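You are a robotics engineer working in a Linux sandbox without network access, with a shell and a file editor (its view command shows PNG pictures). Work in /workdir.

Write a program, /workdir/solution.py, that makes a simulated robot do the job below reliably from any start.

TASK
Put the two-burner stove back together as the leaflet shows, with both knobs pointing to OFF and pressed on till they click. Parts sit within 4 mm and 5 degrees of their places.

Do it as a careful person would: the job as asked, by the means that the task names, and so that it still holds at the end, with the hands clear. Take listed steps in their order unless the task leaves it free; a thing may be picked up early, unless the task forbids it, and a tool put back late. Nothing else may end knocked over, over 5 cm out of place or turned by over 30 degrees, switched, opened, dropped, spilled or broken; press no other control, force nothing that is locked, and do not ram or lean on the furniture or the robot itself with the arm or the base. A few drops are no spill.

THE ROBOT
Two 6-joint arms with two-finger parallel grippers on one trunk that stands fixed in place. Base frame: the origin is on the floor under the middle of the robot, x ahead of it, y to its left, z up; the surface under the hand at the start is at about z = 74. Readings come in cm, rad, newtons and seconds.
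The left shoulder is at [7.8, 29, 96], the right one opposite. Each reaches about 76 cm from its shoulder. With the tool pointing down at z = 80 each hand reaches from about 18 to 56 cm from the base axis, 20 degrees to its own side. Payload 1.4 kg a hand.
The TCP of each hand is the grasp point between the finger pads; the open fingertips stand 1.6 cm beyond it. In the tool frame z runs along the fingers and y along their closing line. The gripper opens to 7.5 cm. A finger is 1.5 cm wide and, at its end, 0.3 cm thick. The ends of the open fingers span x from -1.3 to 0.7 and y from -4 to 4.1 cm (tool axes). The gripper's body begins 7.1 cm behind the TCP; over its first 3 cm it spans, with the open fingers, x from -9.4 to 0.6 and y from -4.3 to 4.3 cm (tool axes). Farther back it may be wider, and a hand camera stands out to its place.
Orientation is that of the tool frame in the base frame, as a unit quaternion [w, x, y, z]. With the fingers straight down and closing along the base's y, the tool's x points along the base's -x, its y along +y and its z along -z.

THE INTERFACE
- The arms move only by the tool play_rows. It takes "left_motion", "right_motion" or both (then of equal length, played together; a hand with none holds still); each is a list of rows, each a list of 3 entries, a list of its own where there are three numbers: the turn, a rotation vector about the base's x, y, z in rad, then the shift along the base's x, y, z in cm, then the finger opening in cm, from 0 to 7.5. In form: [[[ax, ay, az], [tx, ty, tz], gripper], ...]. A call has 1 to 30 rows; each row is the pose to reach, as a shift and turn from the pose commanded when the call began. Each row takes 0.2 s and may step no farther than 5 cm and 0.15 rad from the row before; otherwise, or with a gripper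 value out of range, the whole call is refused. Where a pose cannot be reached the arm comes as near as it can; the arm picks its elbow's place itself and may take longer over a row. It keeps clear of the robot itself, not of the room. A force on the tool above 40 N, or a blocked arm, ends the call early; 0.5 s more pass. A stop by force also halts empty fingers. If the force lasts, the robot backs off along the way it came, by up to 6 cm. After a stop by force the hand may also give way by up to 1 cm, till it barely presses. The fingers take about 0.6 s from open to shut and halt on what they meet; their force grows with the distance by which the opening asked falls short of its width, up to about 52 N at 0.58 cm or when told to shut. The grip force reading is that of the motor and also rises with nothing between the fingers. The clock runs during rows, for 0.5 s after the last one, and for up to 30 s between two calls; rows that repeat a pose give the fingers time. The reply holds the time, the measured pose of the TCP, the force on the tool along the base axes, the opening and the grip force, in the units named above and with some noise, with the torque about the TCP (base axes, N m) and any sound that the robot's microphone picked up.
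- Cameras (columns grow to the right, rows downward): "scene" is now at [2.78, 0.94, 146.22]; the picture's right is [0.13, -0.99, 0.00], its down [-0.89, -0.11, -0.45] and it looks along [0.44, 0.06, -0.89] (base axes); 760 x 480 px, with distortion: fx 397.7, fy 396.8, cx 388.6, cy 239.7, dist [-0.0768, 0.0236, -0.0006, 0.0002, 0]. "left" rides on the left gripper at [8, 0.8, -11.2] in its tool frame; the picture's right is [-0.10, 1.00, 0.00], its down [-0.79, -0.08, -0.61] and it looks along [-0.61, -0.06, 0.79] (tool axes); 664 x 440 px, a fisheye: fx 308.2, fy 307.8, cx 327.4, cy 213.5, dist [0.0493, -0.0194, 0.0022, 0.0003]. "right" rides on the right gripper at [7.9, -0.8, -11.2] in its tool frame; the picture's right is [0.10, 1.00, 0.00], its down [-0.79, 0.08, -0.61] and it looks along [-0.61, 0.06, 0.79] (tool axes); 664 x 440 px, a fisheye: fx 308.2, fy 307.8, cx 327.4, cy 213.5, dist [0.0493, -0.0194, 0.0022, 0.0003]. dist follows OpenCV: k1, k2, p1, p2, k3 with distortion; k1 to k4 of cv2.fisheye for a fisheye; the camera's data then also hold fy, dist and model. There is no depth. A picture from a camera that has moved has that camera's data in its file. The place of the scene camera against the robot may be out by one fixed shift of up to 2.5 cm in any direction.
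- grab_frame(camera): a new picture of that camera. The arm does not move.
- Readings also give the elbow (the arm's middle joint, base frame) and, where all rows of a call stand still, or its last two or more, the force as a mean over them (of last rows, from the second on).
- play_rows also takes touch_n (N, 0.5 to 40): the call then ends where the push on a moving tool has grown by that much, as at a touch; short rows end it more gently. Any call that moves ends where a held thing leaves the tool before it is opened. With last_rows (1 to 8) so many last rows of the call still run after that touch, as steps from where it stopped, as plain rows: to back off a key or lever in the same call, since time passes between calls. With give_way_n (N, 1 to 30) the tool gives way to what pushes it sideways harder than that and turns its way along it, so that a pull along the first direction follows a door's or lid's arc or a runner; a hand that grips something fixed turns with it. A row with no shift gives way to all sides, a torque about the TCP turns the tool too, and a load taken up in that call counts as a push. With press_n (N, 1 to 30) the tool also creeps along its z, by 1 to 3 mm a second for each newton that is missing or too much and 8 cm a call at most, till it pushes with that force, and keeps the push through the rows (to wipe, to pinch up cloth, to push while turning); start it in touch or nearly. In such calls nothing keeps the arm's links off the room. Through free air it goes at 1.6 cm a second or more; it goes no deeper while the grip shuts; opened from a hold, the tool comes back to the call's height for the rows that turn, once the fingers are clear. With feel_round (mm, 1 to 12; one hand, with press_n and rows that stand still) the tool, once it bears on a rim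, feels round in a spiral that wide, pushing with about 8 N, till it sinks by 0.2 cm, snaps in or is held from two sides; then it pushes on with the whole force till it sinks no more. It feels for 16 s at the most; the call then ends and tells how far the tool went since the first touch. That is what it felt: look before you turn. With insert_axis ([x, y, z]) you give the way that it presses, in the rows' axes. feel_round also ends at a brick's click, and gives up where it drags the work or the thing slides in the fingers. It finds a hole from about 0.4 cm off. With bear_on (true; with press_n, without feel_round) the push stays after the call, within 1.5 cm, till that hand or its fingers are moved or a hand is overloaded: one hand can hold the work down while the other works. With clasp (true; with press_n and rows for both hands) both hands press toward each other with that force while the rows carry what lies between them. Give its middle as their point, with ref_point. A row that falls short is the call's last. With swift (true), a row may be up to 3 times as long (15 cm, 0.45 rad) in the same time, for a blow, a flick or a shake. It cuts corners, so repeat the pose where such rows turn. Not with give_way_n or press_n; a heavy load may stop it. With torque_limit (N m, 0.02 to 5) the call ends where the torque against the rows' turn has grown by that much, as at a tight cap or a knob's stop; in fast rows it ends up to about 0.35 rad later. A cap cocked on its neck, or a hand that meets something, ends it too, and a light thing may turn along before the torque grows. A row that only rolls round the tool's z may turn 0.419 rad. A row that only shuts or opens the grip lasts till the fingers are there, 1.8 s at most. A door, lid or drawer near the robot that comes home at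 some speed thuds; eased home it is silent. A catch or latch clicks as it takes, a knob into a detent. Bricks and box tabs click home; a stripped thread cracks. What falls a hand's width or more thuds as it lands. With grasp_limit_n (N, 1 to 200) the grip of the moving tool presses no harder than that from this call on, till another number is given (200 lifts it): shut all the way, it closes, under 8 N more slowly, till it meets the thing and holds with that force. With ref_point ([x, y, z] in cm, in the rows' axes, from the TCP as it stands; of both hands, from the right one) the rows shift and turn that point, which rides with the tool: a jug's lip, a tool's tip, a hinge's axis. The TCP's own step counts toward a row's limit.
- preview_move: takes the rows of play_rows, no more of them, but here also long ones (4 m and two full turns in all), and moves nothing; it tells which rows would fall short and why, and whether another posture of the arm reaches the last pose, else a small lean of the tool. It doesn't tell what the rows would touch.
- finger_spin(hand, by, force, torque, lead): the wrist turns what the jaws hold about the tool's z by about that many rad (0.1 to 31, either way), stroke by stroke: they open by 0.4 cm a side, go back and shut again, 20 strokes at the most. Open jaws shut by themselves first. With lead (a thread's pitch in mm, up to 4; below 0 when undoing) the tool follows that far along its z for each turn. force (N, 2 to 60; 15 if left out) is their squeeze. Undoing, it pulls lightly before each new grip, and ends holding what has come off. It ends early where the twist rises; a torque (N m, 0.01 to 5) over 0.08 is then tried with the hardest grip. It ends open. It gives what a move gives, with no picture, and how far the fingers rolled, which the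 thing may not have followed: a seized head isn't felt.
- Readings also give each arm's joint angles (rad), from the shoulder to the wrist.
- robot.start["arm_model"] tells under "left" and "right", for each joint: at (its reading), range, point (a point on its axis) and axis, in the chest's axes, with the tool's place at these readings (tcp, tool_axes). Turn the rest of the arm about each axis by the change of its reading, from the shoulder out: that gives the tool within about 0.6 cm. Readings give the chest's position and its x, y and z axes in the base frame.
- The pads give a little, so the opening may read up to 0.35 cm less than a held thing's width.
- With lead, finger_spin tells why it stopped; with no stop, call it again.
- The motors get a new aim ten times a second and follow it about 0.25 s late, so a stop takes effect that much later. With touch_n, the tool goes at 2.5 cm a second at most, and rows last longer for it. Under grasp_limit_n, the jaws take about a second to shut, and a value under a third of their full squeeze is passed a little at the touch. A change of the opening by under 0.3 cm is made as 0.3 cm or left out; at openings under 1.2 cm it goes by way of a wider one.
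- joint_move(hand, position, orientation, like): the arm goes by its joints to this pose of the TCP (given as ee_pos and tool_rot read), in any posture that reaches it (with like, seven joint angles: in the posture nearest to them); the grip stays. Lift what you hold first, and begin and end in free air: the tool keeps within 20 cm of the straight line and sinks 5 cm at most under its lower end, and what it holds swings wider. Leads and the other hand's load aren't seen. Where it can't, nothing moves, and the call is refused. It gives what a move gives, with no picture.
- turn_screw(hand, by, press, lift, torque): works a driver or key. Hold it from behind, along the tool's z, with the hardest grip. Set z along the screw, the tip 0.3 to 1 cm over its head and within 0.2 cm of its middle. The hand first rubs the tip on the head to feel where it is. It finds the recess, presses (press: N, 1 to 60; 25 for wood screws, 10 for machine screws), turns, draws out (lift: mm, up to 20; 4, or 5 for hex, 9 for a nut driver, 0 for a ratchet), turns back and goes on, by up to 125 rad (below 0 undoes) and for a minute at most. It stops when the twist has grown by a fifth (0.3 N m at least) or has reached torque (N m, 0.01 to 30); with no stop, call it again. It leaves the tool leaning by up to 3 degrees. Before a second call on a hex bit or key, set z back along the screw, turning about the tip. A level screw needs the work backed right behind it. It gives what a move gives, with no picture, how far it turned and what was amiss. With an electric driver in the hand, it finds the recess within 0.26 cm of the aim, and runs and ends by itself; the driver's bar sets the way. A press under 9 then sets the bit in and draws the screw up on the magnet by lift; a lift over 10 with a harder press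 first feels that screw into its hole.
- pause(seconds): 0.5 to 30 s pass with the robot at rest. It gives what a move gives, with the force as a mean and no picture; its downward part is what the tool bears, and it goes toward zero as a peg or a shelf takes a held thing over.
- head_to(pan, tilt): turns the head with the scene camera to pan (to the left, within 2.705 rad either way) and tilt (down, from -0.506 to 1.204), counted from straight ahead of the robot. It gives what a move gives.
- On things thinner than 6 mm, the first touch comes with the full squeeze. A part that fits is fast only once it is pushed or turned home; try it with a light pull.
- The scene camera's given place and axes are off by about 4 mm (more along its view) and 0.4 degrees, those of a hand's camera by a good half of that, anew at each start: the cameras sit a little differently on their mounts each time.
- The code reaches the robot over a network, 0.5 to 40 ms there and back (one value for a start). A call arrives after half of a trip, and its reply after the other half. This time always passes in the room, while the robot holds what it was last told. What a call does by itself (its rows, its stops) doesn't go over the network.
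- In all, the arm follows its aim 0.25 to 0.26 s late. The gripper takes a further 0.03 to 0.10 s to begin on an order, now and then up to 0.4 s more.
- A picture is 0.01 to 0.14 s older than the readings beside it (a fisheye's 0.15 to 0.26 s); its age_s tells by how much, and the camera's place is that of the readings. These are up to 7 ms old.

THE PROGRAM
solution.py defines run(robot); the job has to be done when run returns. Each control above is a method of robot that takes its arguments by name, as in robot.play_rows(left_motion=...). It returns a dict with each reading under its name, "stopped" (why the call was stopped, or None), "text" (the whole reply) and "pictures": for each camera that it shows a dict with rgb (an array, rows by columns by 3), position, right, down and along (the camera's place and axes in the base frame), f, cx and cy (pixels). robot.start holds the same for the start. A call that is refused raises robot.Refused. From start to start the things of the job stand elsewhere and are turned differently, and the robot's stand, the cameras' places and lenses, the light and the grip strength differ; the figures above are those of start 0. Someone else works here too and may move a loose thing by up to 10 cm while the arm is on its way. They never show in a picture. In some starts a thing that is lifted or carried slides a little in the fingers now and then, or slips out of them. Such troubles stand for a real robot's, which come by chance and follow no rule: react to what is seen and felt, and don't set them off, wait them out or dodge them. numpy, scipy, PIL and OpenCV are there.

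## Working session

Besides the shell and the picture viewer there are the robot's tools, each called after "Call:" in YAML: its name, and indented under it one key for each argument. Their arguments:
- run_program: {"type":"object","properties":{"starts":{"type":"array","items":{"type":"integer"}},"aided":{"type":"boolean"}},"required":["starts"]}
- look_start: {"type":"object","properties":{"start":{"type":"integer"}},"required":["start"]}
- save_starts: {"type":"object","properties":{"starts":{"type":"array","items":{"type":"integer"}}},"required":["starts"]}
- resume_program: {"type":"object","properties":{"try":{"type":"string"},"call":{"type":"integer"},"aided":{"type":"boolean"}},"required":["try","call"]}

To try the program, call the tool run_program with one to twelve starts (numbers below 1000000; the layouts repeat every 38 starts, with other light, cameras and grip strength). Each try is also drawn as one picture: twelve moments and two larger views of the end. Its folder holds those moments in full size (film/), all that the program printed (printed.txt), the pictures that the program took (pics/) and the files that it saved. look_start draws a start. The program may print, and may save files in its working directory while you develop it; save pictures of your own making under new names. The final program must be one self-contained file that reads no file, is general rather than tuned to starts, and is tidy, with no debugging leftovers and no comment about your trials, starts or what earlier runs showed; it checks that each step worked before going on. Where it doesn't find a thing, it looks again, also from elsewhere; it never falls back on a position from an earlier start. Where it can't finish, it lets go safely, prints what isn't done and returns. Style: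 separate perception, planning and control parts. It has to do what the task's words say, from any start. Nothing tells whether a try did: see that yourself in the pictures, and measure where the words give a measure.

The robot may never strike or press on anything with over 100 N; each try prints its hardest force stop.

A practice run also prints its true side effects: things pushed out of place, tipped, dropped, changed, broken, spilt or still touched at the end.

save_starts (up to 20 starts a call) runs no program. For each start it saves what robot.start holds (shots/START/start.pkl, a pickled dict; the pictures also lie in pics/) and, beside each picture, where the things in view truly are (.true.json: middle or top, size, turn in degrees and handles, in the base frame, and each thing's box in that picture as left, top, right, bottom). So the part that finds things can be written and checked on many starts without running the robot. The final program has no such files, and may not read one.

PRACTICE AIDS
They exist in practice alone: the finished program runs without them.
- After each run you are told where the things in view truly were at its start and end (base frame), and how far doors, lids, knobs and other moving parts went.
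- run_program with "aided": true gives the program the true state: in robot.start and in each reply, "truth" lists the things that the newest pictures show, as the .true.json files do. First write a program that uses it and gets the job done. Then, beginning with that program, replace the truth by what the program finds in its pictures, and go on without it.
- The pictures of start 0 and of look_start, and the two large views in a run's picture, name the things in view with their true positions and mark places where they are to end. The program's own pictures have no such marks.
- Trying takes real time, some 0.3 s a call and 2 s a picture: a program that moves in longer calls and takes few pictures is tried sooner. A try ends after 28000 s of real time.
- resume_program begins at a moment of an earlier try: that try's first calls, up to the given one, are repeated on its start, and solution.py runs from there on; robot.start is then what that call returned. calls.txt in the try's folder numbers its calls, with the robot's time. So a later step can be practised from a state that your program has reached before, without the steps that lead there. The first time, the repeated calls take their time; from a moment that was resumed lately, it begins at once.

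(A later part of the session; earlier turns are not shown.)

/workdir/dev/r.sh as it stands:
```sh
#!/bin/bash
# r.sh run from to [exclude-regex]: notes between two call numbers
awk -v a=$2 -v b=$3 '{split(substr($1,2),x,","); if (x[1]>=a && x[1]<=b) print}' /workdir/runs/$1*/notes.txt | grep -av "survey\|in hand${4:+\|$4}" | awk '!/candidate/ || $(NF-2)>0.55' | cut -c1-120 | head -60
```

```bash
cd /workdir/dev && cat src/0_head.py src/4_plan.py
```

```text
"""Reassemble the two-burner stove in the order of its leaflet.

Lengths are in cm and angles in rad. A pose is a 4 x 4 matrix. A part's frame lies in the
middle of its foot; the stove's lies in the middle of its top plate, with x toward OFF.
"""
from contextlib import suppress
from dataclasses import dataclass, field
from functools import cache, partial
from itertools import compress, product

import cv2
import numpy as np
from numpy.linalg import inv, norm
from scipy.optimize import linear_sum_assignment
from scipy.spatial.transform import Rotation

DEG = np.pi / 180
AHEAD, ACROSS, UP = np.eye(3)
SIDE = {"left": 1, "right": -1}


def turn(vector):
    return Rotation.from_rotvec(vector).as_matrix()


def turn_of(matrix):
    return Rotation.from_matrix(matrix[:3, :3]).as_rotvec()


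def pose(position=(0, 0, 0), rotation=np.eye(3)):
    result = np.eye(4)
    result[:3, :3], result[:3, 3] = rotation, position
    return result


def upright(position, yaw=0.0):
    return pose(position, turn(UP * yaw))


def carried(frame, points):
    return np.asarray(points, float) @ frame[:3, :3].T + frame[:3, 3]


def yaw_of(frame):
    return np.arctan2(frame[1, 0] - frame[0, 1], frame[0, 0] + frame[1, 1])


def lean_of(frame):
    return np.arccos(np.clip(frame[2, 2], -1, 1))


def levelled(frame):
    return upright(frame[:3, 3], yaw_of(frame))


def wrapped(angle, period=2 * np.pi):
    return (angle + period / 2) % period - period / 2


def gap(start, end):
    """Turn and shift that lead from one pose to another, in the base's axes."""
    return np.r_[turn_of(end[:3, :3] @ start[:3, :3].T), end[:3, 3] - start[:3, 3]]


def apart(one, other):
    """The level distance between two poses."""
    return norm((one - other)[:2, 3])


def nudged(frame, step):
    return pose(frame[:3, 3] + step[3:], turn(step[:3]) @ frame[:3, :3])


def raised(frame, height):
    return pose(UP * height) @ frame


# ======================================================================================
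# Planning: grasps, routes and paths
# ======================================================================================

TILTS = np.array([0, 8, 15, 21, 27, 32, 36, 40, 44, 48, 52, -12, -24]) * DEG
HAND_CAMERA = (8, 0, -11.2)
WRIST_MOTOR = np.vstack([circle(length, 3.4, step=1.2)[:, :3] for length in (3, 5, 7, 9.4)])
LOOK_HEIGHT = 6.0
DETOUR = 4.0                # the cost of one more leg in a route


@dataclass(eq=False)
class Grasp:
    tool: np.ndarray            # the tool's pose in the part's frame
    width: float                # between the pads while they hold
    opening: float              # on the way in and out
    way_out: np.ndarray         # a shift, in the part's frame, that takes the open fingers clear
    cost: float
    play: tuple                 # how far the part may turn (degrees) and shift in the fingers, in the tool's axes
    exact: bool = True          # whether the part can be seated from this grasp
    shove: float = 0.0          # how far the fingers push the part ahead on their way in

    def doubt(self, tool):
        axes = np.kron(np.eye(2), tool[:3, :3]) * np.multiply(self.play, [DEG] * 3 + [1] * 3)
        return axes @ axes.T

    @property
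    def entry(self):
        """The tool's pose as the fingers begin to shut, in the frame of the part as it lay."""
        return pose(AHEAD * self.shove) @ self.tool

    @property
    def clear(self):
        return pose(self.way_out) @ self.tool

    @property
    def lift(self):
        """How far the lower finger raises the part as it shuts."""
        return self.tool[:3, 1] * np.sign(np.round(self.tool[2, 1], 3)) * (self.opening - self.width) / 2

    def run_up(self, frame):
        """The shift from which the fingers come up to a part that stands at frame."""
        return frame[:3, :3] @ self.way_out * 0.5

    def holds(self, width):
        return -min(0.6, self.width / 2) < width - self.width < 0.6


def pinch(shape, point, tip_height, yaw, width, opening, tilt):
    """From above: the pads meet at a point, with the fingers' lowest corner at tip_height."""
    rotation = tool_rotation(yaw, tilt)
    depth = (point[2] - tip_height - Fingers.NEAR * abs(np.sin(tilt))) / np.cos(tilt)
    return Grasp(pose(point - rotation[:, 2] * (Fingers.TIP - depth), rotation), width, opening,
                 UP * (shape.height - tip_height + 0.9), (tilt / (25 * DEG)) ** 2 + (tilt < 0),
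                 (2, 5, 2, 0.3, 0.15, 0.3), tilt < 38 * DEG)


def aslant(lower_tip, slant, roll, opening):
    """The tool's pose with one finger over the other, both slanting toward the part's middle."""
    rotation, upward = tool_rotation(0, slant, roll), np.array([np.cos(slant), 0, np.sin(slant)])
    return pose(lower_tip + upward * opening / 2 - rotation[:, 2] * Fingers.TIP, rotation)


def rim_pinch(roll):
    """One finger under a drip pan's rim and the other over it."""
    tool = aslant((-6.15, 0, 0.35), 56 * DEG, roll, 1.5)
    return Grasp(tool, 0.4, 1.5, np.array([-2.4, 0, 1.15]), 0, (5, 3, 3, 0.25, 0.2, 0.25))


def wall_pinch(shape, roll, slant, shove):
    """One finger under a socket's band and the other in its recess; this reaches farthest."""
    width = (shape.radius - shape.recess_radius) * np.cos(slant) + (shape.height - shape.band_bottom) * np.sin(slant)
    lower_tip = (0.35 * np.tan(slant) - 0.2 - shape.radius, 0, shape.band_bottom - 0.35)
    way_out = np.array([-2.0, 0, (2.0 + shove) / np.tan(slant + 9 * DEG)])
    return Grasp(aslant(lower_tip, slant, roll, width + 0.8), width, width + 0.8, way_out,
                 7 * slant + 1.5 * shove, (8, 4, 4, 0.3, 0.25, 0.3), False, shove)


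def touches_for(shape):
    """Ways to set the fingertips on top of a small round part, to slide it."""
    top = shape.recess_floor if isinstance(shape, Socket) else shape.height
    return [pinch(shape, (Fingers.NEAR, 0, top), top, 0, 1.3, 1.3, tilt) for tilt in TILTS[:5]]


def grasps_for(shape):
    rolls = (np.pi / 2, -np.pi / 2)
    if shape is PAN:
        return [rim_pinch(roll) for roll in rolls]
    if shape is SUPPORT:
        ways = [((-4.1, 0, 4.75), 3.9, 0, 0.45, 2.5)]
    elif shape is KNOB:
        ways = [((0, 0, 1.6), 0.95, yaw, 1.06, 2.8) for yaw in (0, np.pi)]
    else:
        middle = (shape.band_bottom + shape.height) / 2 - 0.1
        ways = [((0, 0, middle), shape.band_bottom - 0.2, 0, 2 * shape.radius, min(2 * shape.radius + 1.6, 7.5))]
    grasps = [pinch(shape, *way, tilt) for way, tilt in product(ways, TILTS)]
    if isinstance(shape, Socket):
        grasps += [wall_pinch(shape, *way) for way in product(rolls, (45 * DEG, 54 * DEG), (0, 0.8, 1.5, 2.2))]
    return grasps


@cache
def gripper_points(opening, least_opening):
    """Points round the gripper, the wrist, the camera and the room that the fingers sweep, in the tool's frame."""
    depth, thickness = np.array(Fingers.THICKNESS + ((-7.0, 2.45),))[::-1].T
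    points = [(x, sign * y, z)
              for z in (*np.arange(Fingers.TIP, -1.1, -0.45), -1.7, -2.4, -3.1, -3.8, -5.4, -7.0)
              for x in np.linspace(Fingers.NEAR, Fingers.FAR - Fingers.FLARE * (Fingers.TIP - z), 3)
              for y in np.linspace(least_opening / 2, opening / 2 + np.interp(z, depth, thickness), 3) for sign in (1, -1)]
    points += product(np.linspace(-9.4, 0.6, 5), np.linspace(-4.3, 4.3, 5), (-7.1, -10.1))
    points += [point for z in (-13, -16.5, -20) for point in circle(z, 4, centre=(-HAND_OFFSET, 0), step=3)[:, :3]]
    points += [(x, y, z) for y in (-2.4, 0, 2.4)
               for x, z in ((10.1, -11.5), (9.2, -10.3), (8.3, -9.1), (5.9, -10.9), (7.7, -13.3), (3.5, -13.5))]
    return np.array(points)


def motor_points(hand, tool):
    """Points round the motor that stands out from the far side of the wrist, in the room."""
    _, axes, points = solve_arm(hand, tool)
    return carried(pose(points[4], np.c_[axes[1], np.cross(axes[4], axes[1]), axes[4]]), WRIST_MOTOR)


def underside_points(shape):
    reach = shape.radius * (1.42 if shape is SUPPORT else 1)
    return np.vstack([circle(0, reach * share, step=2)[:, :3] for share in (1, 0.6, 0.2)])


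def clearance(points, obstacles):
    """About the least distance from points to any obstacle; negative if one lies inside."""
    least, middle = np.inf, points.mean(0)
    for shape, frame in obstacles:
        if norm((frame[:3, 3] - middle)[:2]) < 1.5 * shape.radius + 22:
            local = carried(inv(frame), points)
            least = min(least, min(solid.distance(local).min() for solid in shape.solids))
    return least


def blocks_view(shape, frame, point, eye, margin):
    point, eye = carried(inv(frame), [point, eye])
    return shape.solids[0].hides(point[None], eye, margin)[0]


def yaw_choices(shape, frame):
    """The poses that a part may be taken to have because it looks the same in each."""
    step = shape.period or 15 * DEG
    return [frame @ upright((0, 0, 0), yaw) for yaw in np.arange(0, 2 * np.pi - 0.01, step)]


@dataclass
class Leg:
    """One move: a hand takes the part as it lies at source and brings it to target."""
    hand: str
    grasp: Grasp
    source: np.ndarray
    target: np.ndarray
    cost: float
    final: bool = False         # whether target is the part's seat
    sliding: bool = False       # whether the part is slid, not carried


class Planner:
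    def __init__(self, world, calibrations):
        self.world, self.calibrations = world, calibrations
        self.shunned = []       # (hand, tool pose) where something went wrong

    def obstacles(self, hand, without=None):
        return (self.world.things(without) + self.world.fixtures
                + [(TRUNK, self.calibrations[hand].base), (WALL, pose(self.world.stove[:3, 3]))])

    def shun(self, leg):
        self.shunned += [(leg.hand, frame @ leg.grasp.tool) for frame in (leg.source, leg.target)]

    def reach_cost(self, hand, tool, margin=0.14):
        """Rises as the arm nears a joint's limit or twists its wrist; infinite out of reach."""
        angles = solve_arm(hand, self.calibrations[hand].reading_for(tool))[0]
        room = np.minimum(angles - JOINT_LOW, JOINT_HIGH - angles)
        if room.min() < margin:
            return np.inf
        return 0.25 * angles[5] ** 2 + ((np.maximum(0.5 - room, 0) / 0.3) ** 2).sum()

    def crowding_cost(self, hand, part, grasp, frame, tool, slack=0.0):
        """Rises as the gripper nears other things while it is at a part; infinite if it meets one or can't see."""
        points, obstacles = gripper_points(grasp.opening, grasp.width), self.obstacles(hand, part)
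        placed, eye = carried(tool, points), carried(tool, HAND_CAMERA)
        beneath = [shape not in (STOVE, PAN, TRAY) and apart(place, frame) < 1 for shape, place in obstacles]
        heights = placed[:, 2] - min(self.world.floor_at(frame[:3, 3]), frame[2, 3])
        withdrawn = tool @ inv(grasp.tool) @ grasp.clear
        swept = np.vstack([placed, carried(withdrawn, points[points[:, 2] < -7]),
                           motor_points(hand, tool), motor_points(hand, withdrawn)])
        room = min(clearance(swept, [thing for thing, below in zip(obstacles, beneath) if not below]),
                   heights[points[:, 2] < -7].min() - 0.3)
        if (min(room - 0.1, heights.min() + 0.1, clearance(placed, compress(obstacles, beneath))) < -slack
                or blocks_view(TRUNK, self.calibrations[hand].base, frame[:3, 3], eye + 5 * UP, 1.5 - slack)
                or blocks_view(STOVE, self.world.stove, frame[:3, 3] + UP, eye + 2 * UP, -slack)):
            return np.inf
        return (max(1.0 - room, 0) / 0.5) ** 2

    def best_stance(self, hand, part, grasp, frame, taking):
        """The cheapest way to hold a part that stands at frame with this grasp, as (cost, part's pose)."""
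        grip, best = grasp.entry if taking else grasp.tool, (np.inf, None)
        options = [(self.reach_cost(hand, choice @ grip), choice) for choice in yaw_choices(part.shape, frame)]
        for cost, choice in sorted(options, key=lambda option: option[0]):
            if cost >= best[0]:
                break
            tool = choice @ grip
            cost += self.crowding_cost(hand, part, grasp, frame, tool)
            cost += min(self.reach_cost(hand, raised(tool, 3)) / 4, 3)
            cost += sum(2.0 for other, before in self.shunned
                        if other == hand and norm(gap(before, tool) / np.repeat([0.3, 3], 3)) < 1)
            best = min(best, (cost, choice), key=lambda option: option[0])
        return best

    def best_leg(self, part, grasps, source, target, final, stances):
        def stance(hand, grasp, frame, taking):
            key = hand, grasp, frame.tobytes(), taking
            if key not in stances:
                stances[key] = self.best_stance(hand, part, grasp, frame, taking)
            return stances[key]
        best = Leg(None, None, None, None, np.inf, final)
        for hand, grasp in product(SIDE, grasps):
            if grasp.cost < best.cost and (grasp.exact or not final):
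                taking, start = stance(hand, grasp, source, True)
                if grasp.cost + taking < best.cost:
                    setting, end = stance(hand, grasp, target, False)
                    if grasp.cost + taking + setting < best.cost:
                        best = Leg(hand, grasp, start, end, grasp.cost + taking + setting, final)
        return best

    def resting_places(self, part):
        """Free places on the stove's top where a part can be set down and taken anew."""
        spots = [(-2, 0), (4, 0), (-9, 12), (-9, -12), (-9, 18), (-9, -18)]
        places = [self.world.stove @ upright((x, y, 0), yaw) for x, y in spots
                  for yaw in (np.arange(4) * np.pi / 2 if part.shape is KNOB else [0])]
        return [place for place in places
                if clearance(carried(raised(place, 0.5), underside_points(part.shape)), self.world.things(part)) > 0.4]

    def best_route(self, part, source):
        """The cheapest way to carry a part from source to its seat, as (cost, first leg)."""
        grasps, stances, goal = grasps_for(part.shape), {}, self.world.stove @ self.world.place_for(part)
        best = self.best_leg(part, grasps, source, goal, True, stances)
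        total = best.cost
        for place in self.resting_places(part) if total > DETOUR else []:
            first = self.best_leg(part, grasps, source, place, False, stances)
            if first.cost + DETOUR < total:
                cost = first.cost + DETOUR + self.best_leg(part, grasps, place, goal, True, stances).cost
                if cost < total:
                    best, total = first, cost
        return total, best

    def best_slide(self, part):
        """The cheapest way to slide a hemmed-in part toward where there is most room."""
        shifts = [pose(turn(UP * heading) @ (3 * AHEAD)) for heading in np.arange(0, 360, 20) * DEG]
        rim = carried(part.pose, circle(0.5, part.shape.radius)[:, :3])
        shift = max(shifts, key=lambda shift: clearance(carried(shift, rim), self.obstacles(part.side, part)))
        best = Leg(None, None, None, None, np.inf)
        for hand, touch in product(SIDE, touches_for(part.shape)):
            cost, source = self.best_stance(hand, part, touch, part.pose, True)
            if cost < best.cost:
                end = shift @ source @ touch.tool
                cost += touch.cost + self.reach_cost(hand, end) + self.crowding_cost(hand, part, touch, shift @ source, end)
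                best = min(best, Leg(hand, touch, source, shift @ source, cost, sliding=True), key=lambda leg: leg.cost)
        return best

    def next_leg(self, part):
        """The first move of the cheapest route to the part's seat, or None if there is no route."""
        total, best = self.best_route(part, part.pose)
        if total > DETOUR and isinstance(part.shape, (Socket, Cap)):
            slide = self.best_slide(part)
            if slide.cost + DETOUR < total and slide.cost + DETOUR + self.best_route(part, slide.target)[0] < total:
                return slide
        return best if total < np.inf else None

    def still_suits(self, leg, part):
        """Whether a leg can take its part from where a closer look has shown it."""
        step, grasp = gap(leg.source, part.pose), leg.grasp
        entry, run_up = part.pose @ grasp.entry, pose(grasp.run_up(part.pose)) @ part.pose @ grasp.clear
        return (norm(step[3:5]) < 1.0 and abs(step[5]) < 1.5 and norm(step[:2]) < 7 * DEG and abs(step[2]) < 15 * DEG
                and all(self.reach_cost(leg.hand, tool, margin=0.02) < np.inf for tool in (entry, run_up))
                and self.crowding_cost(leg.hand, part, grasp, part.pose, entry, slack=0.25) < np.inf)

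    def path(self, hand, start, end, points):
        """Poses, as the arm reads them, from start to end and as low as is safe; None if there are none."""
        obstacles, calibration = self.obstacles(hand), self.calibrations[hand]
        start, end = calibration.reading_for(start), calibration.reading_for(end)
        best, most_room = None, 0.0
        for height in np.arange(min(start[2, 3], end[2, 3]), 105, 1.5):
            up, across, down = arch(hand, start, end, height)
            room = min(clearance(np.vstack([carried(tool, points), motor_points(hand, tool)]), obstacles)
                       for tool in map(calibration.true_pose, across))
            if room > most_room:
                best, most_room = up + across + down, room
            if room > 1.5:
                break
        return best


def arch(hand, start, end, height):
    """Poses up from start to a height, across, and down to end, all within reach."""
    first, last = (raised(tool, max(height - tool[2, 3], 0)) for tool in (start, end))
    up = [raised(start, rise) for rise in np.arange(2, height - start[2, 3] - 0.5, 2)]
    down = [raised(end, rise) for rise in np.arange(0, height - end[2, 3] - 0.5, 2)[::-1]]
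    return [[within_reach(hand, tool) for tool in stretch] for stretch in (up, sweep(hand, first, last), down or [end])]


def sweep(hand, start, end):
    """Poses from start to end along an arc round the arm's base, with the arm drawn in early and put out late."""
    def coordinates(tool):
        swing, offset = bearing(hand, tool[:3, 3]), tool[:3, 3] - arm_base(hand)
        upended = tool[:3, :3] @ tool_rotation(0).T
        yaw = yaw_of(upended)
        return np.r_[swing, norm(offset[:2]), offset[2], wrapped(yaw - swing), turn_of(turn(-UP * yaw) @ upended)]
    first, last = coordinates(start), coordinates(end)
    count = int(max(norm(gap(start, end)[3:]) / 2.5, np.abs(last - first)[3:].max() / 0.15)) + 2
    stations, share = np.linspace(first, last, count), np.linspace(0, 1, count)
    stations[:, 1] -= 0.7 * abs(last[1] - first[1]) * share * (1 - share)
    return [pose(arm_base(hand) + (radius * np.cos(swing), radius * np.sin(swing), height),
                 turn(UP * (swing + yaw)) @ turn(lean) @ tool_rotation(0))
            for swing, radius, height, yaw, *lean in stations]
```

```bash
cd /workdir/dev && cat src/5_control.py src/6_task.py
```

```text
# ======================================================================================
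# Control
# ======================================================================================

class Setback(Exception):
    """A step went wrong in a way that another attempt may mend."""


class Link:
    """Calls the robot and keeps its newest readings."""

    def __init__(self, robot):
        self.robot, self.readings, self.sounds = robot, robot.start, []

    def call(self, name, **arguments):
        try:
            reply = getattr(self.robot, name)(**arguments)
        except self.robot.Refused as refusal:
            raise Setback(refusal) from refusal
        if "left_ee_pos" in reply:
            self.readings = reply
        if reply.get("heard"):
            self.sounds.append(str(reply["heard"]))
        return reply

    @property
    def clicked(self):
        return any(word in sound for sound in self.sounds for word in ("snap", "click"))

    def view(self, camera):
        return View(self.call("grab_frame", camera=camera)["pictures"][camera])


class Arm:
    """Moves one tool to poses in the room and takes pictures with its camera."""
    ROW_SHIFT, ROW_TURN, ROWS = 3.0, 0.13, 30
    MOST_SAG = np.repeat([5 * DEG, 2.0], 3)

    def __init__(self, link, hand):
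        self.link, self.hand = link, hand
        self.calibration = Calibration(hand)
        self.mount_error = np.eye(4)
        self.aim, self.opening = self.reading, min(self.width, 7.5)
        self.sag = np.zeros(6)      # how far from its aim the tool comes to rest

    @property
    def reading(self):
        w, x, y, z = self.link.readings[self.hand + "_tool_rot"]
        return pose(self.link.readings[self.hand + "_ee_pos"], Rotation.from_quat([x, y, z, w]).as_matrix())

    @property
    def tool(self):
        return self.calibration.true_pose(self.reading)

    @property
    def doubt(self):
        return self.calibration.doubt(self.reading)

    @property
    def width(self):
        return self.link.readings[self.hand + "_gripper_width"]

    def play(self, aims, pace=1.0, **options):
        """Lead the aim through poses as the arm reads them. Returns whether a touch ended the move."""
        rows, last = [], self.aim
        for aim in aims:
            step = gap(last, aim)
            count = int(max(norm(step[:3]) / self.ROW_TURN, norm(step[3:]) / self.ROW_SHIFT) / pace) + 1
            rows += [nudged(last, step * (index + 1) / count) for index in range(count)]
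            last = aim
        for first in range(0, len(rows), self.ROWS):
            batch = rows[first:first + self.ROWS]
            motion = [[step[:3].tolist(), step[3:].tolist(), float(self.opening)]
                      for step in (gap(self.aim, row) for row in batch)]
            reply = self.link.call("play_rows", **{self.hand + "_motion": motion}, **options)
            stop = reply["stopped"] or "out of reach" * ("out of reach" in reply["text"])
            self.aim = self.reading if stop else batch[-1]
            if stop and "by as much as was asked" in stop:
                return True
            if stop:
                raise Setback(stop)
        return False

    def follow(self, tools, **options):
        return self.play([nudged(self.calibration.reading_for(tool), -self.sag) for tool in tools], **options)

    def settle(self, tool, run_up=1.8 * UP, tolerance=0.08):
        """Come slowly to a pose along one line, and again, till the sag on that line is allowed for."""
        for share in (0.9, 0.6, 0.5, 0.5, 0.4):
            self.follow([pose(run_up * rest) @ tool for rest in (1, 1, 0.75, 0.5, 0.25, 0)])
            miss = gap(tool, self.tool)
            self.sag = np.clip(self.sag + share * miss, -self.MOST_SAG, self.MOST_SAG)
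            if norm(miss[3:5]) < tolerance and abs(miss[5]) < 0.25 and norm(miss[:3]) < 1 * DEG:
                return

    def lift(self, height, **options):
        self.play([within_reach(self.hand, raised(self.aim, height * share)) for share in (0.33, 0.66, 1)], **options)

    def press(self, force):
        self.play([self.aim] * 10, press_n=force, insert_axis=[0, 0, -1])

    def grip(self, opening, **options):
        self.opening = float(np.clip(opening, 0, 7.5))
        self.play([self.aim], **options)

    def come_to_rest(self):
        for _ in range(5):
            before = self.reading
            self.link.call("pause", seconds=0.5)
            if norm(gap(before, self.reading)[3:]) < 0.15:
                return

    def look(self, calibrate_mount=False):
        """A picture from the hand, placed in the room as well as the calibration allows."""
        self.come_to_rest()                         # the picture is older than the readings
        view, fingers = self.link.view(self.hand), Fingers(self.width)
        view.camera = inv(self.reading) @ view.camera
        if calibrate_mount:
            sighting = fit(view, alone(fingers), np.eye(4), spread(0.15, 0.15, 0.2, 0.2), pivot=view.eye)
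            if sighting.score > 0.7:
                self.mount_error = inv(sighting.pose)
        view.camera = self.mount_error @ view.camera
        for hull in fingers.hulls():
            view.leave_out(hull)
        view.camera = self.tool @ view.camera
        return view

    def correct(self, view, correction, doubt_left):
        """Take in that the newest view, and the tool with it, truly lies elsewhere."""
        self.calibration.learn(self.reading, correction @ self.tool, doubt_left)
        view.camera = correction @ view.camera


# ======================================================================================
# The task
# ======================================================================================

TRIAL_OFFSETS = np.array([(0, 0), (0, 0), (0, 0), (0.2, 0), (-0.2, 0), (0, 0.2), (0, -0.2)])
ATTEMPTS = 12


class Unfinished(Exception):
    """The job can't be taken any further."""


@dataclass
class Load:
    part: Part
    grasp: Grasp
    held: np.ndarray            # the part's pose in the tool's frame
    origin: np.ndarray          # where it was taken from


def facing_like(shape, frame, wanted):
    """A part's pose, turned about its own axis as near to a wanted yaw as its symmetry allows."""
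    miss = wrapped(yaw_of(wanted) - yaw_of(frame))
    return frame @ upright((0, 0, 0), miss - (wrapped(miss, shape.period) if shape.period else 0))


class Job:
    def __init__(self, robot):
        self.link = Link(robot)
        self.arms = {hand: Arm(self.link, hand) for hand in SIDE}
        self.world = self.planner = self.working = self.load = None

    def run(self):
        for arm in self.arms.values():
            self.park(arm)
        self.map_table()
        for hand in SIDE:
            self.calibrate(self.take_turn(hand))
        for part in self.world.parts:
            self.install(part)
        for part in self.doubtful_parts():
            part.seated = False
            self.install(part)

    # ---- getting about

    def park(self, arm):
        """Lift a hand and swing it aside, out of the other's way and the scene camera's view."""
        spot = np.array([13, 48 * SIDE[arm.hand], 99])
        end = pose(spot, tool_rotation(bearing(arm.hand, spot)))
        for height in (95, 99, 103):
            with suppress(Setback):
                arm.play(sum(arch(arm.hand, arm.reading, end, height), []))
                return
        raise Unfinished(f"the {arm.hand} arm is blocked")

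    def take_turn(self, hand):
        if self.working not in (None, hand):
            self.park(self.arms[self.working])
        self.working = hand
        return self.arms.get(hand)

    def travel(self, arm, end):
        points, load = gripper_points(arm.opening, arm.opening), self.load
        if load is not None:
            points = np.vstack([points, carried(load.held, underside_points(load.part.shape))])
        aims = self.planner.path(arm.hand, arm.tool, end, points)
        if aims is None:
            raise Setback("no clear way for the hand")
        arm.play(aims, pace=1.0 if load is None else 0.7)

    # ---- looking from above

    def scene_view(self, pan):
        self.take_turn(None)
        self.link.call("head_to", pan=pan, tilt=1.0)
        return self.link.view("scene")

    def map_table(self):
        for pan in (0.0, 0.25, -0.25):
            view = self.scene_view(pan)
            stove = find_stove_from_above(view)
            if stove.score > 0.5:
                break
        else:
            raise Unfinished("the stove isn't in sight")
        world = self.world = World(levelled(stove.pose))
        view.camera = world.stove @ inv(stove.pose) @ view.camera
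        world.fixtures = [(TRAY, frame) for frame in find_trays(view, world.stove)] + [(LEAFLET, find_leaflet(view, world.stove))]
        survey(view, world, world.parts)
        self.planner = Planner(world, {hand: arm.calibration for hand, arm in self.arms.items()})

    def placed_scene_view(self, pan):
        """A scene picture whose camera is placed by the stove, unless the stove itself has moved."""
        view, world = self.scene_view(pan), self.world
        stove = fit(view, world.assembly(), world.stove, spread(0.4, 0.4, 0.5, 0.5))
        note("scene", pan, stove.score, gap(world.stove, stove.pose) * KK)
        if stove.score > 0.4:
            view.camera = world.stove @ inv(stove.pose) @ view.camera
        elif (stove := find_stove_from_above(view)).score > 0.45:
            world.move_stove(upright(np.r_[stove.pose[:2, 3], world.stove[2, 3]], yaw_of(stove.pose)))
        return view

    def look_over_table(self, pan=0.0):
        view = self.placed_scene_view(pan)
        survey(view, self.world, [part for part in self.world.parts if not part.seated and not part.home])

    def doubtful_parts(self):
        """Those uppermost parts that the scene camera doesn't show in their places."""
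        view, world = self.placed_scene_view(0.0), self.world
        covered = [part.base for part in world.parts]
        return [part for part in world.parts if part not in covered and not shows_in_place(view, world, part)]

    # ---- looking from a hand

    def calibrate(self, arm):
        """Look at the stove from several postures to learn where the hand truly is."""
        sign, world, sightings = SIDE[arm.hand], self.world, 0
        for x, y, height, yaw, tilt in ((-8, 12, 14, -15, 0), (-5, 6, 11, -10, 20), (-6, 16, 11, -75, 0), (-8, 6, 11, 25, 0)):
            spot = carried(world.stove, (x, sign * y, height))
            tools = [pose(spot + back * (arm_base(arm.hand) - spot) * (1, 1, 0), tool_rotation(sign * yaw * DEG, tilt * DEG))
                     for back in (0, 0.1, 0.2, 0.3)]
            with suppress(Setback):
                self.travel(arm, min(tools, key=lambda tool: round(min(self.planner.reach_cost(arm.hand, tool), 99) / 2)))
            view = arm.look(calibrate_mount=not sightings)
            stove = fit(view, alone(STOVE), world.stove, arm.doubt, pivot=arm.tool[:3, 3], reaches=(3, 2),
                        start=find_stove_from_hand(view, world.stove).pose)
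            note("calibrate", arm.hand, stove.score, gap(arm.tool, world.stove @ inv(stove.pose) @ arm.tool) * KK)
            if stove.score > 0.55:
                arm.correct(view, world.stove @ inv(stove.pose), stove.covariance)
                sightings += 1
        if sightings < 2:
            raise Unfinished(f"the {arm.hand} hand's camera doesn't find the stove")

    def register(self, arm, view, part, place):
        """Correct the arm and its view by the stove, its pans and what a part, now at place, is to rest on."""
        world = self.world
        marks = [other for other in world.parts if other is part.base or other.shape is PAN and other.seated]
        landmarks = alone(STOVE) + [(other.shape, inv(world.stove) @ other.pose) for other in marks]
        blockers = [(other.shape, other.pose) for other in world.parts
                    if other.pose is not None and other not in (part, *marks)] + [(part.shape, place)]
        stove = fit_from_around(view, landmarks, world.stove, arm.doubt, blockers, arm.tool[:3, 3], enough=0.6, sizes=(2,))
        note("  stove", gap(arm.tool, world.stove @ inv(stove.pose) @ arm.tool) * KK, stove.score, stove.seen)
        if stove.score > 0.45:
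            arm.correct(view, world.stove @ inv(stove.pose), stove.covariance)
        return stove.score > 0.45

    def watch_load(self, arm, over_stove=True):
        """Measure how the held part sits in the fingers. Returns whether the stove was recognised."""
        view, tool, load = arm.look(), arm.tool, self.load
        if not load.grasp.holds(arm.width):
            raise Setback("it has slipped in the fingers")
        seen = follow_held(view, load.part.shape, tool @ load.held, load.grasp.doubt(tool), tool)
        if seen is not None:
            load.held = inv(tool) @ seen
        return over_stove and self.register(arm, view, load.part, tool @ load.held)

    def locate(self, part, hint):
        """Look for a part till it shows: near a hint with a hand, from above, then everywhere with the hands."""
        spots = [carried(self.world.stove, (x, y, 0)) for x, y in ((22, -38), (-3, -42), (0, 0), (-3, 42), (22, 38))]
        yaws = 0.0, 0.6, -0.6
        looks = [partial(self.look_from_hand, part, hint, yaw) for yaw in yaws if hint is not None]
        looks += [partial(self.look_over_table, pan) for pan in (0.0, 0.5, -0.5)]
        looks += [partial(self.look_from_hand, part, spot, yaw) for yaw, spot in product(yaws, spots)]
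        for look in looks:
            with suppress(Setback):
                look()
            if part.pose is not None:
                return
        raise Unfinished(f"the {part.name} isn't in sight")

    def look_from_hand(self, part, spot, yaw):
        arm = self.take_turn("left" if spot[1] > 0 else "right")
        spot, heading = np.r_[spot[:2], self.world.floor_at(spot)], bearing(arm.hand, spot) + yaw
        arm.opening = 7.5
        self.travel(arm, within_reach(arm.hand, pose(spot + turn(UP * heading) @ (-9, 0, 15), tool_rotation(heading, 20 * DEG))))
        part.pose = find_part(arm.look(), self.world, part, spot, 20)

    # ---- one part

    def install(self, part):
        hint = None
        for _ in range(ATTEMPTS):
            if part.pose is None:
                self.locate(part, hint)
            leg = self.planner.next_leg(part)
            if leg is None:
                note("no route for", part.name, part.pose[:3, 3])
                hint, part.pose = part.pose[:3, 3], None
                continue
            note("==", part.name, leg.hand, "final" if leg.final else "slide" if leg.sliding else "rest", "cost", leg.cost, "tilt", np.arccos(-leg.grasp.tool[2, 2]) / DEG, "w", leg.grasp.width, leg.grasp.shove, "yaws", yaw_of(leg.source) / DEG, yaw_of(leg.target) / DEG)
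            arm = self.take_turn(leg.hand)
            try:
                if self.approach(arm, part, leg):
                    self.move(arm, part, leg)
                hint = leg.target[:3, 3]
            except Setback as reason:
                note("SETBACK", str(reason)[:80], arm.width)
                self.planner.shun(leg)
                hint = (leg.source if self.load is None else arm.tool @ self.load.held)[:3, 3]
                self.recover(arm)
                self.look_over_table()
            if part.seated:
                return
        raise Unfinished(f"the {part.name} can't be brought to its place")

    def approach(self, arm, part, leg):
        """Bring the open fingers up to a part. Returns False if the leg doesn't suit what shows there."""
        shape, grasp, world = part.shape, leg.grasp, self.world
        arm.opening = grasp.opening
        self.travel(arm, raised(leg.source @ grasp.clear, 4))
        view = arm.look()
        if part.home and self.register(arm, view, part, part.pose) and self.accept(view, part):
            return False
        seen = find_part(view, world, part, part.pose[:3, 3])
        if self.as_planned(part, seen, leg):
            arm.settle(part.pose @ grasp.clear, grasp.run_up(part.pose), 0.3)
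            view = arm.look()
            seen = follow_part(view, shape, part.pose, spread(2, 5, 0.3, 0.3), world.things(without=part))
            return self.as_planned(part, find_part(view, world, part, part.pose[:3, 3]) if seen is None else seen, leg)
        return False

    def as_planned(self, part, seen, leg):
        """Note where a part was seen. Returns whether the leg can still take it from there."""
        if seen is None:
            self.world.misses.append((part.shape, part.pose))
            part.pose, part.home = None, False
            raise Setback("it isn't where it was")
        part.pose = facing_like(part.shape, as_it_lies(seen), leg.source)
        note("  seen", gap(leg.source, part.pose) * KK)
        return self.planner.still_suits(leg, part)

    def move(self, arm, part, leg):
        arm.settle(part.pose @ leg.grasp.clear, leg.grasp.run_up(part.pose), 0.15)
        arm.follow([part.pose @ leg.grasp.entry], pace=0.16, touch_n=12)
        note("  at it", gap(part.pose @ leg.grasp.entry, arm.tool) * KK)
        part.home = False
        if leg.sliding:
            self.slide(arm, part, pose((leg.target - leg.source)[:3, 3]))
        else:
            self.pick(arm, part, leg.grasp)
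            self.put(arm, leg.target, leg.final)

    @staticmethod
    def slide(arm, part, shift):
        """Draw a part along with the fingertips pressed lightly on its top."""
        part.pose = shift @ part.pose
        arm.play([arm.aim] * 10 + [shift @ arm.aim], pace=0.1, press_n=4, insert_axis=[0, 0, -1])
        arm.lift(3, pace=0.4)

    def pick(self, arm, part, grasp):
        origin = part.pose
        arm.grip(0)
        note("  grip", "width", arm.width, grasp.width)
        if not grasp.holds(arm.width):
            raise Setback("the fingers have missed it")
        self.load, part.pose = Load(part, grasp, inv(grasp.tool) @ pose(grasp.lift), origin @ pose(AHEAD * grasp.shove)), None
        arm.lift(3)
        self.watch_load(arm, over_stove=False)
        note("  in hand", gap(origin, origin @ grasp.tool @ self.load.held) * KK)

    def put(self, arm, goal, final):
        """Carry the held part to a place on the stove, let go of it and look at it."""
        part = self.load.part
        hover = (part.plunge if final else 0.3) + 0.55
        self.travel(arm, raised(goal @ inv(self.load.held), hover + LOOK_HEIGHT))
        recognised = self.watch_load(arm)
        if final:
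            part.home = self.seat(arm, goal, hover, recognised)
        else:
            self.set_down(arm, goal)
        self.release(arm, goal)
        view = arm.look()
        self.register(arm, view, part, goal)
        if not self.accept(view, part):
            part.pose = find_part(view, self.world, part, goal[:3, 3])

    def accept(self, view, part):
        """Take a part as seated if it went home and the picture agrees."""
        seen = see_seated(view, self.world, part) if part.home else None
        if seen is not None:
            part.pose, part.seated = seen, True
        return part.seated

    def line_up(self, arm, goal):
        """Bring the held part to a pose, by sight. Returns whether the stove was recognised."""
        recognised = False
        for _ in range(3):
            arm.settle(goal @ inv(self.load.held))
            recognised |= self.watch_load(arm)
            miss = gap(arm.tool @ self.load.held, goal)
            note("  servo", miss * KK)
            if norm(miss[3:5]) < 0.13 and abs(miss[5]) < 0.4 and norm(miss[:3]) < 2.5 * DEG:
                break
        return recognised

    def seat(self, arm, goal, hover, recognised):
        """Lower the held part into its seat. Returns whether it went home."""
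        load, drift = self.load, np.zeros(2)
        for trial in TRIAL_OFFSETS:
            offset = trial - drift
            if not (self.line_up(arm, pose(np.r_[offset, hover]) @ goal) or recognised):
                raise Setback("the stove isn't where it was")
            self.link.sounds.clear()
            arm.follow([pose(np.r_[offset, -0.15]) @ goal @ inv(load.held)], pace=0.16, touch_n=12)
            self.watch_load(arm)
            miss = gap(goal, arm.tool @ load.held)
            note("  down", miss * KK, self.link.readings[arm.hand + "_contact_force"])
            if miss[5] < 0.5 * load.part.plunge:
                return load.part.shape is not KNOB or self.press_on(arm)
            drift = np.clip(drift + 0.6 * (miss[3:5] - trial), -0.4, 0.4)
            arm.lift(hover + 0.5, pace=0.3)
        raise Setback("it doesn't go down")

    def press_on(self, arm):
        """Push a knob down its stem and ease off again. Returns whether it clicked."""
        for force in (20, 26, 30):
            if not self.link.clicked:
                arm.press(force)
        arm.press(4)
        return self.link.clicked

    def set_down(self, arm, place):
        """Stand the held part on a level surface."""
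        arm.settle(raised(place, 1.0) @ inv(self.load.held), tolerance=0.3)
        arm.follow([raised(place, -0.3) @ inv(self.load.held)], pace=0.16, touch_n=12)

    def release(self, arm, place):
        load, self.load = self.load, None
        load.part.pose = place
        if load.grasp.lift[2] > 0:
            arm.follow([raised(arm.tool, load.grasp.lift[2])])
        arm.grip(min(load.grasp.opening, arm.width + 1.4))
        arm.play([within_reach(arm.hand, pose(place[:3, :3] @ load.grasp.way_out) @ arm.aim)], pace=0.4)
        arm.lift(3, pace=0.4)

    def recover(self, arm):
        """After a setback: put what is still held back, or else down where it is, and draw away."""
        load = self.load
        if self.is_holding(arm):
            with suppress(Setback):
                arm.lift(2, pace=0.4)
                self.travel(arm, raised(load.origin, 3) @ inv(load.held))
                self.set_down(arm, load.origin)
                self.release(arm, load.origin)
        if self.is_holding(arm):
            point = (arm.tool @ load.held)[:3, 3]
            with suppress(Setback):
                arm.play([raised(arm.aim, self.world.floor_at(point) - point[2])], pace=0.16, touch_n=12)
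        self.load = None
        with suppress(Setback):
            arm.grip(max(arm.opening, arm.width + 1.4))
            arm.play([within_reach(arm.hand, arm.aim @ pose(-2 * UP))], pace=0.4)
        with suppress(Setback):
            arm.lift(3)

    def is_holding(self, arm):
        return self.load is not None and arm.width > self.load.grasp.width / 2


def run(robot):
    job = Job(robot)
    try:
        job.run()
    except (Unfinished, Setback) as reason:
        parts = parts_in_order() if job.world is None else job.world.parts
        print(f"Stopped: {reason}. Not in place:", ", ".join(part.name for part in parts if not part.seated))
    with suppress(Unfinished):
        job.take_turn(None)
```

```bash
cd /workdir/dev && ./r.sh 024_start45 45 90 | cut -c1-220; ls ../runs/024_start45 ../runs/024_start45/pics | head -100
```

```text
[47,12]       T drip pan [43.2, 23.7, 88.1] 1
[47,12]   follow Pan [-0.39  0.39 -0.43  0.12  0.01 -0.01] 0.62 0.80
[47,12]   stove [ 0.45 -0.33  0.11  0.04  0.2   0.05] 0.73 0.40
[51,13]       T drip pan [43.2, 23.7, 82.5] 1
[51,13]   follow Pan [-0.25  0.01  0.18 -0.05 -0.01 -0.04] 0.65 0.80
[51,13]   stove [ 0.03 -0.22 -0.02  0.04  0.04  0.06] 0.64 0.23
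[51,13]   servo [ 0.65  0.31 -0.32  0.   -0.    0.03]
[54,14]       T drip pan [43.3, 23.8, 80.9] 1
[54,14]   follow Pan [ 0.07  0.03 -0.21  0.02 -0.03  0.02] 0.61 0.80
[54,14]   stove [-0.03 -0.03 -0.02  0.01  0.   -0.01] 0.56 0.31
[54,14]   down [ 0.54 -0.38  0.23  0.03  0.17  0.03] [-1.3, 0.4, 1.8]
[60,15]   stove [-0.01 -0.07  0.07  0.04  0.04 -0.08] 0.69 0.45
[60,15]   follow Pan [ 0.12  0.02 -0.01  0.06  0.16  0.01] 0.63 0.85
[60,15]   seat left drip pan [ 0.12  0.02 -0.01  0.06  0.16  0.01]
[60,15] == right drip pan left final cost 3.78 tilt 56.00 w 0.40 0.00 yaws -60.01 15.91
[63,16]   candidate right drip pan [ 37.13 -36.19  75.59] 0.71 0.85 0.52
[63,16]   seen [ 0.    0.   -0.   -0.08 -0.01  0.12]
[67,17]   follow Pan [-0.49  0.4   0.01  0.11  0.    0.07] 0.61 0.87
[67,17]   seen [ 0.    0.   -0.    0.03 -0.01  0.2 ]
[69,17]   at it [-0.06 -0.    0.05 -0.02 -0.03 -0.04]
[70,17]   grip width 0.43 0.40
[73,18]       T drip pan [38.2, -36.0, 76.9] 4
[73,18]   follow Pan [ 2.56 -0.39  0.23  0.07  0.08 -0.31] 0.67 0.80
[76,19]       T drip pan [43.1, -0.7, 88.2] 1
[76,19]   follow Pan [-0.15  0.22 -0.36  0.01 -0.07 -0.03] 0.64 0.79
[76,19]   stove [ 0.1  -0.05 -0.18 -0.21  0.01 -0.07] 0.76 0.16
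[80,20]       T drip pan [43.5, -0.3, 82.5] 1
[80,20]   follow Pan [ 0.08  0.03 -0.05 -0.08 -0.03 -0.01] 0.69 0.79
[80,20]   stove [0.   0.07 0.01 0.1  0.01 0.05] 0.55 0.06
[80,20]   servo [ 0.21 -0.69 -0.    0.03  0.06  0.09]
[83,21]       T drip pan [43.7, -0.2, 80.9] 1
[83,21]   follow Pan [ 0.01  0.15  0.07 -0.03  0.   -0.  ] 0.64 0.79
[83,21]   stove [-0.   -0.01  0.01  0.02  0.02 -0.01] 0.54 0.11
[83,21]   down [ 0.09 -0.34  0.08  0.07  0.08  0.04] [-0.8, 2.5, 2.9]
[89,22]   stove [ 0.13  0.04  0.1  -0.02  0.1  -0.03] 0.49 0.14
[89,22]   follow Pan [-0.15  0.13 -0.    0.01  0.07  0.03] 0.56 0.84
[89,22]   seat right drip pan [-0.15  0.13 -0.    0.01  0.07  0.03]
[89,22] == large burner cup right rest cost 0.92 tilt 21.00 w 5.80 0.00 yaws 45.08 45.91
../runs/024_start45:
calls.txt
film
film.png
log.pkl
notes.txt
pics
printed.txt
solution.py

../runs/024_start45/pics:
000_left.json
000_left.png
000_right.json
000_right.png
000_scene.json
000_scene.png
005_scene.json
005_scene.png
009_left.json
009_left.png
013_left.json
013_left.png
017_left.json
017_left.png
021_left.json
021_left.png
027_right.json
027_right.png
031_right.json
031_right.png
035_right.json
035_right.png
039_right.json
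039_right.png
046_left.json
046_left.png
049_left.json
049_left.png
056_left.json
056_left.png
061_left.json
061_left.png
066_left.json
066_left.png
069_left.json
069_left.png
076_left.json
076_left.png
080_left.json
080_left.png
084_left.json
084_left.png
091_left.json
091_left.png
095_left.json
095_left.png
099_left.json
099_left.png
103_left.json
103_left.png
109_left.json
109_left.png
116_right.json
116_right.png
120_right.json
120_right.png
126_right.json
126_right.png
131_right.json
131_right.png
138_right.json
138_right.png
145_left.json
145_left.png
148_left.json
148_left.png
156_left.json
156_left.png
159_left.json
159_left.png
163_left.json
163_left.png
166_left.json
166_left.png
171_left.json
171_left.png
175_left.json
175_left.png
178_left.json
178_left.png
181_left.json
181_left.png
188_left.json
188_left.png
192_left.json
192_left.png
197_left.json
197_left.png
200_left.json
```

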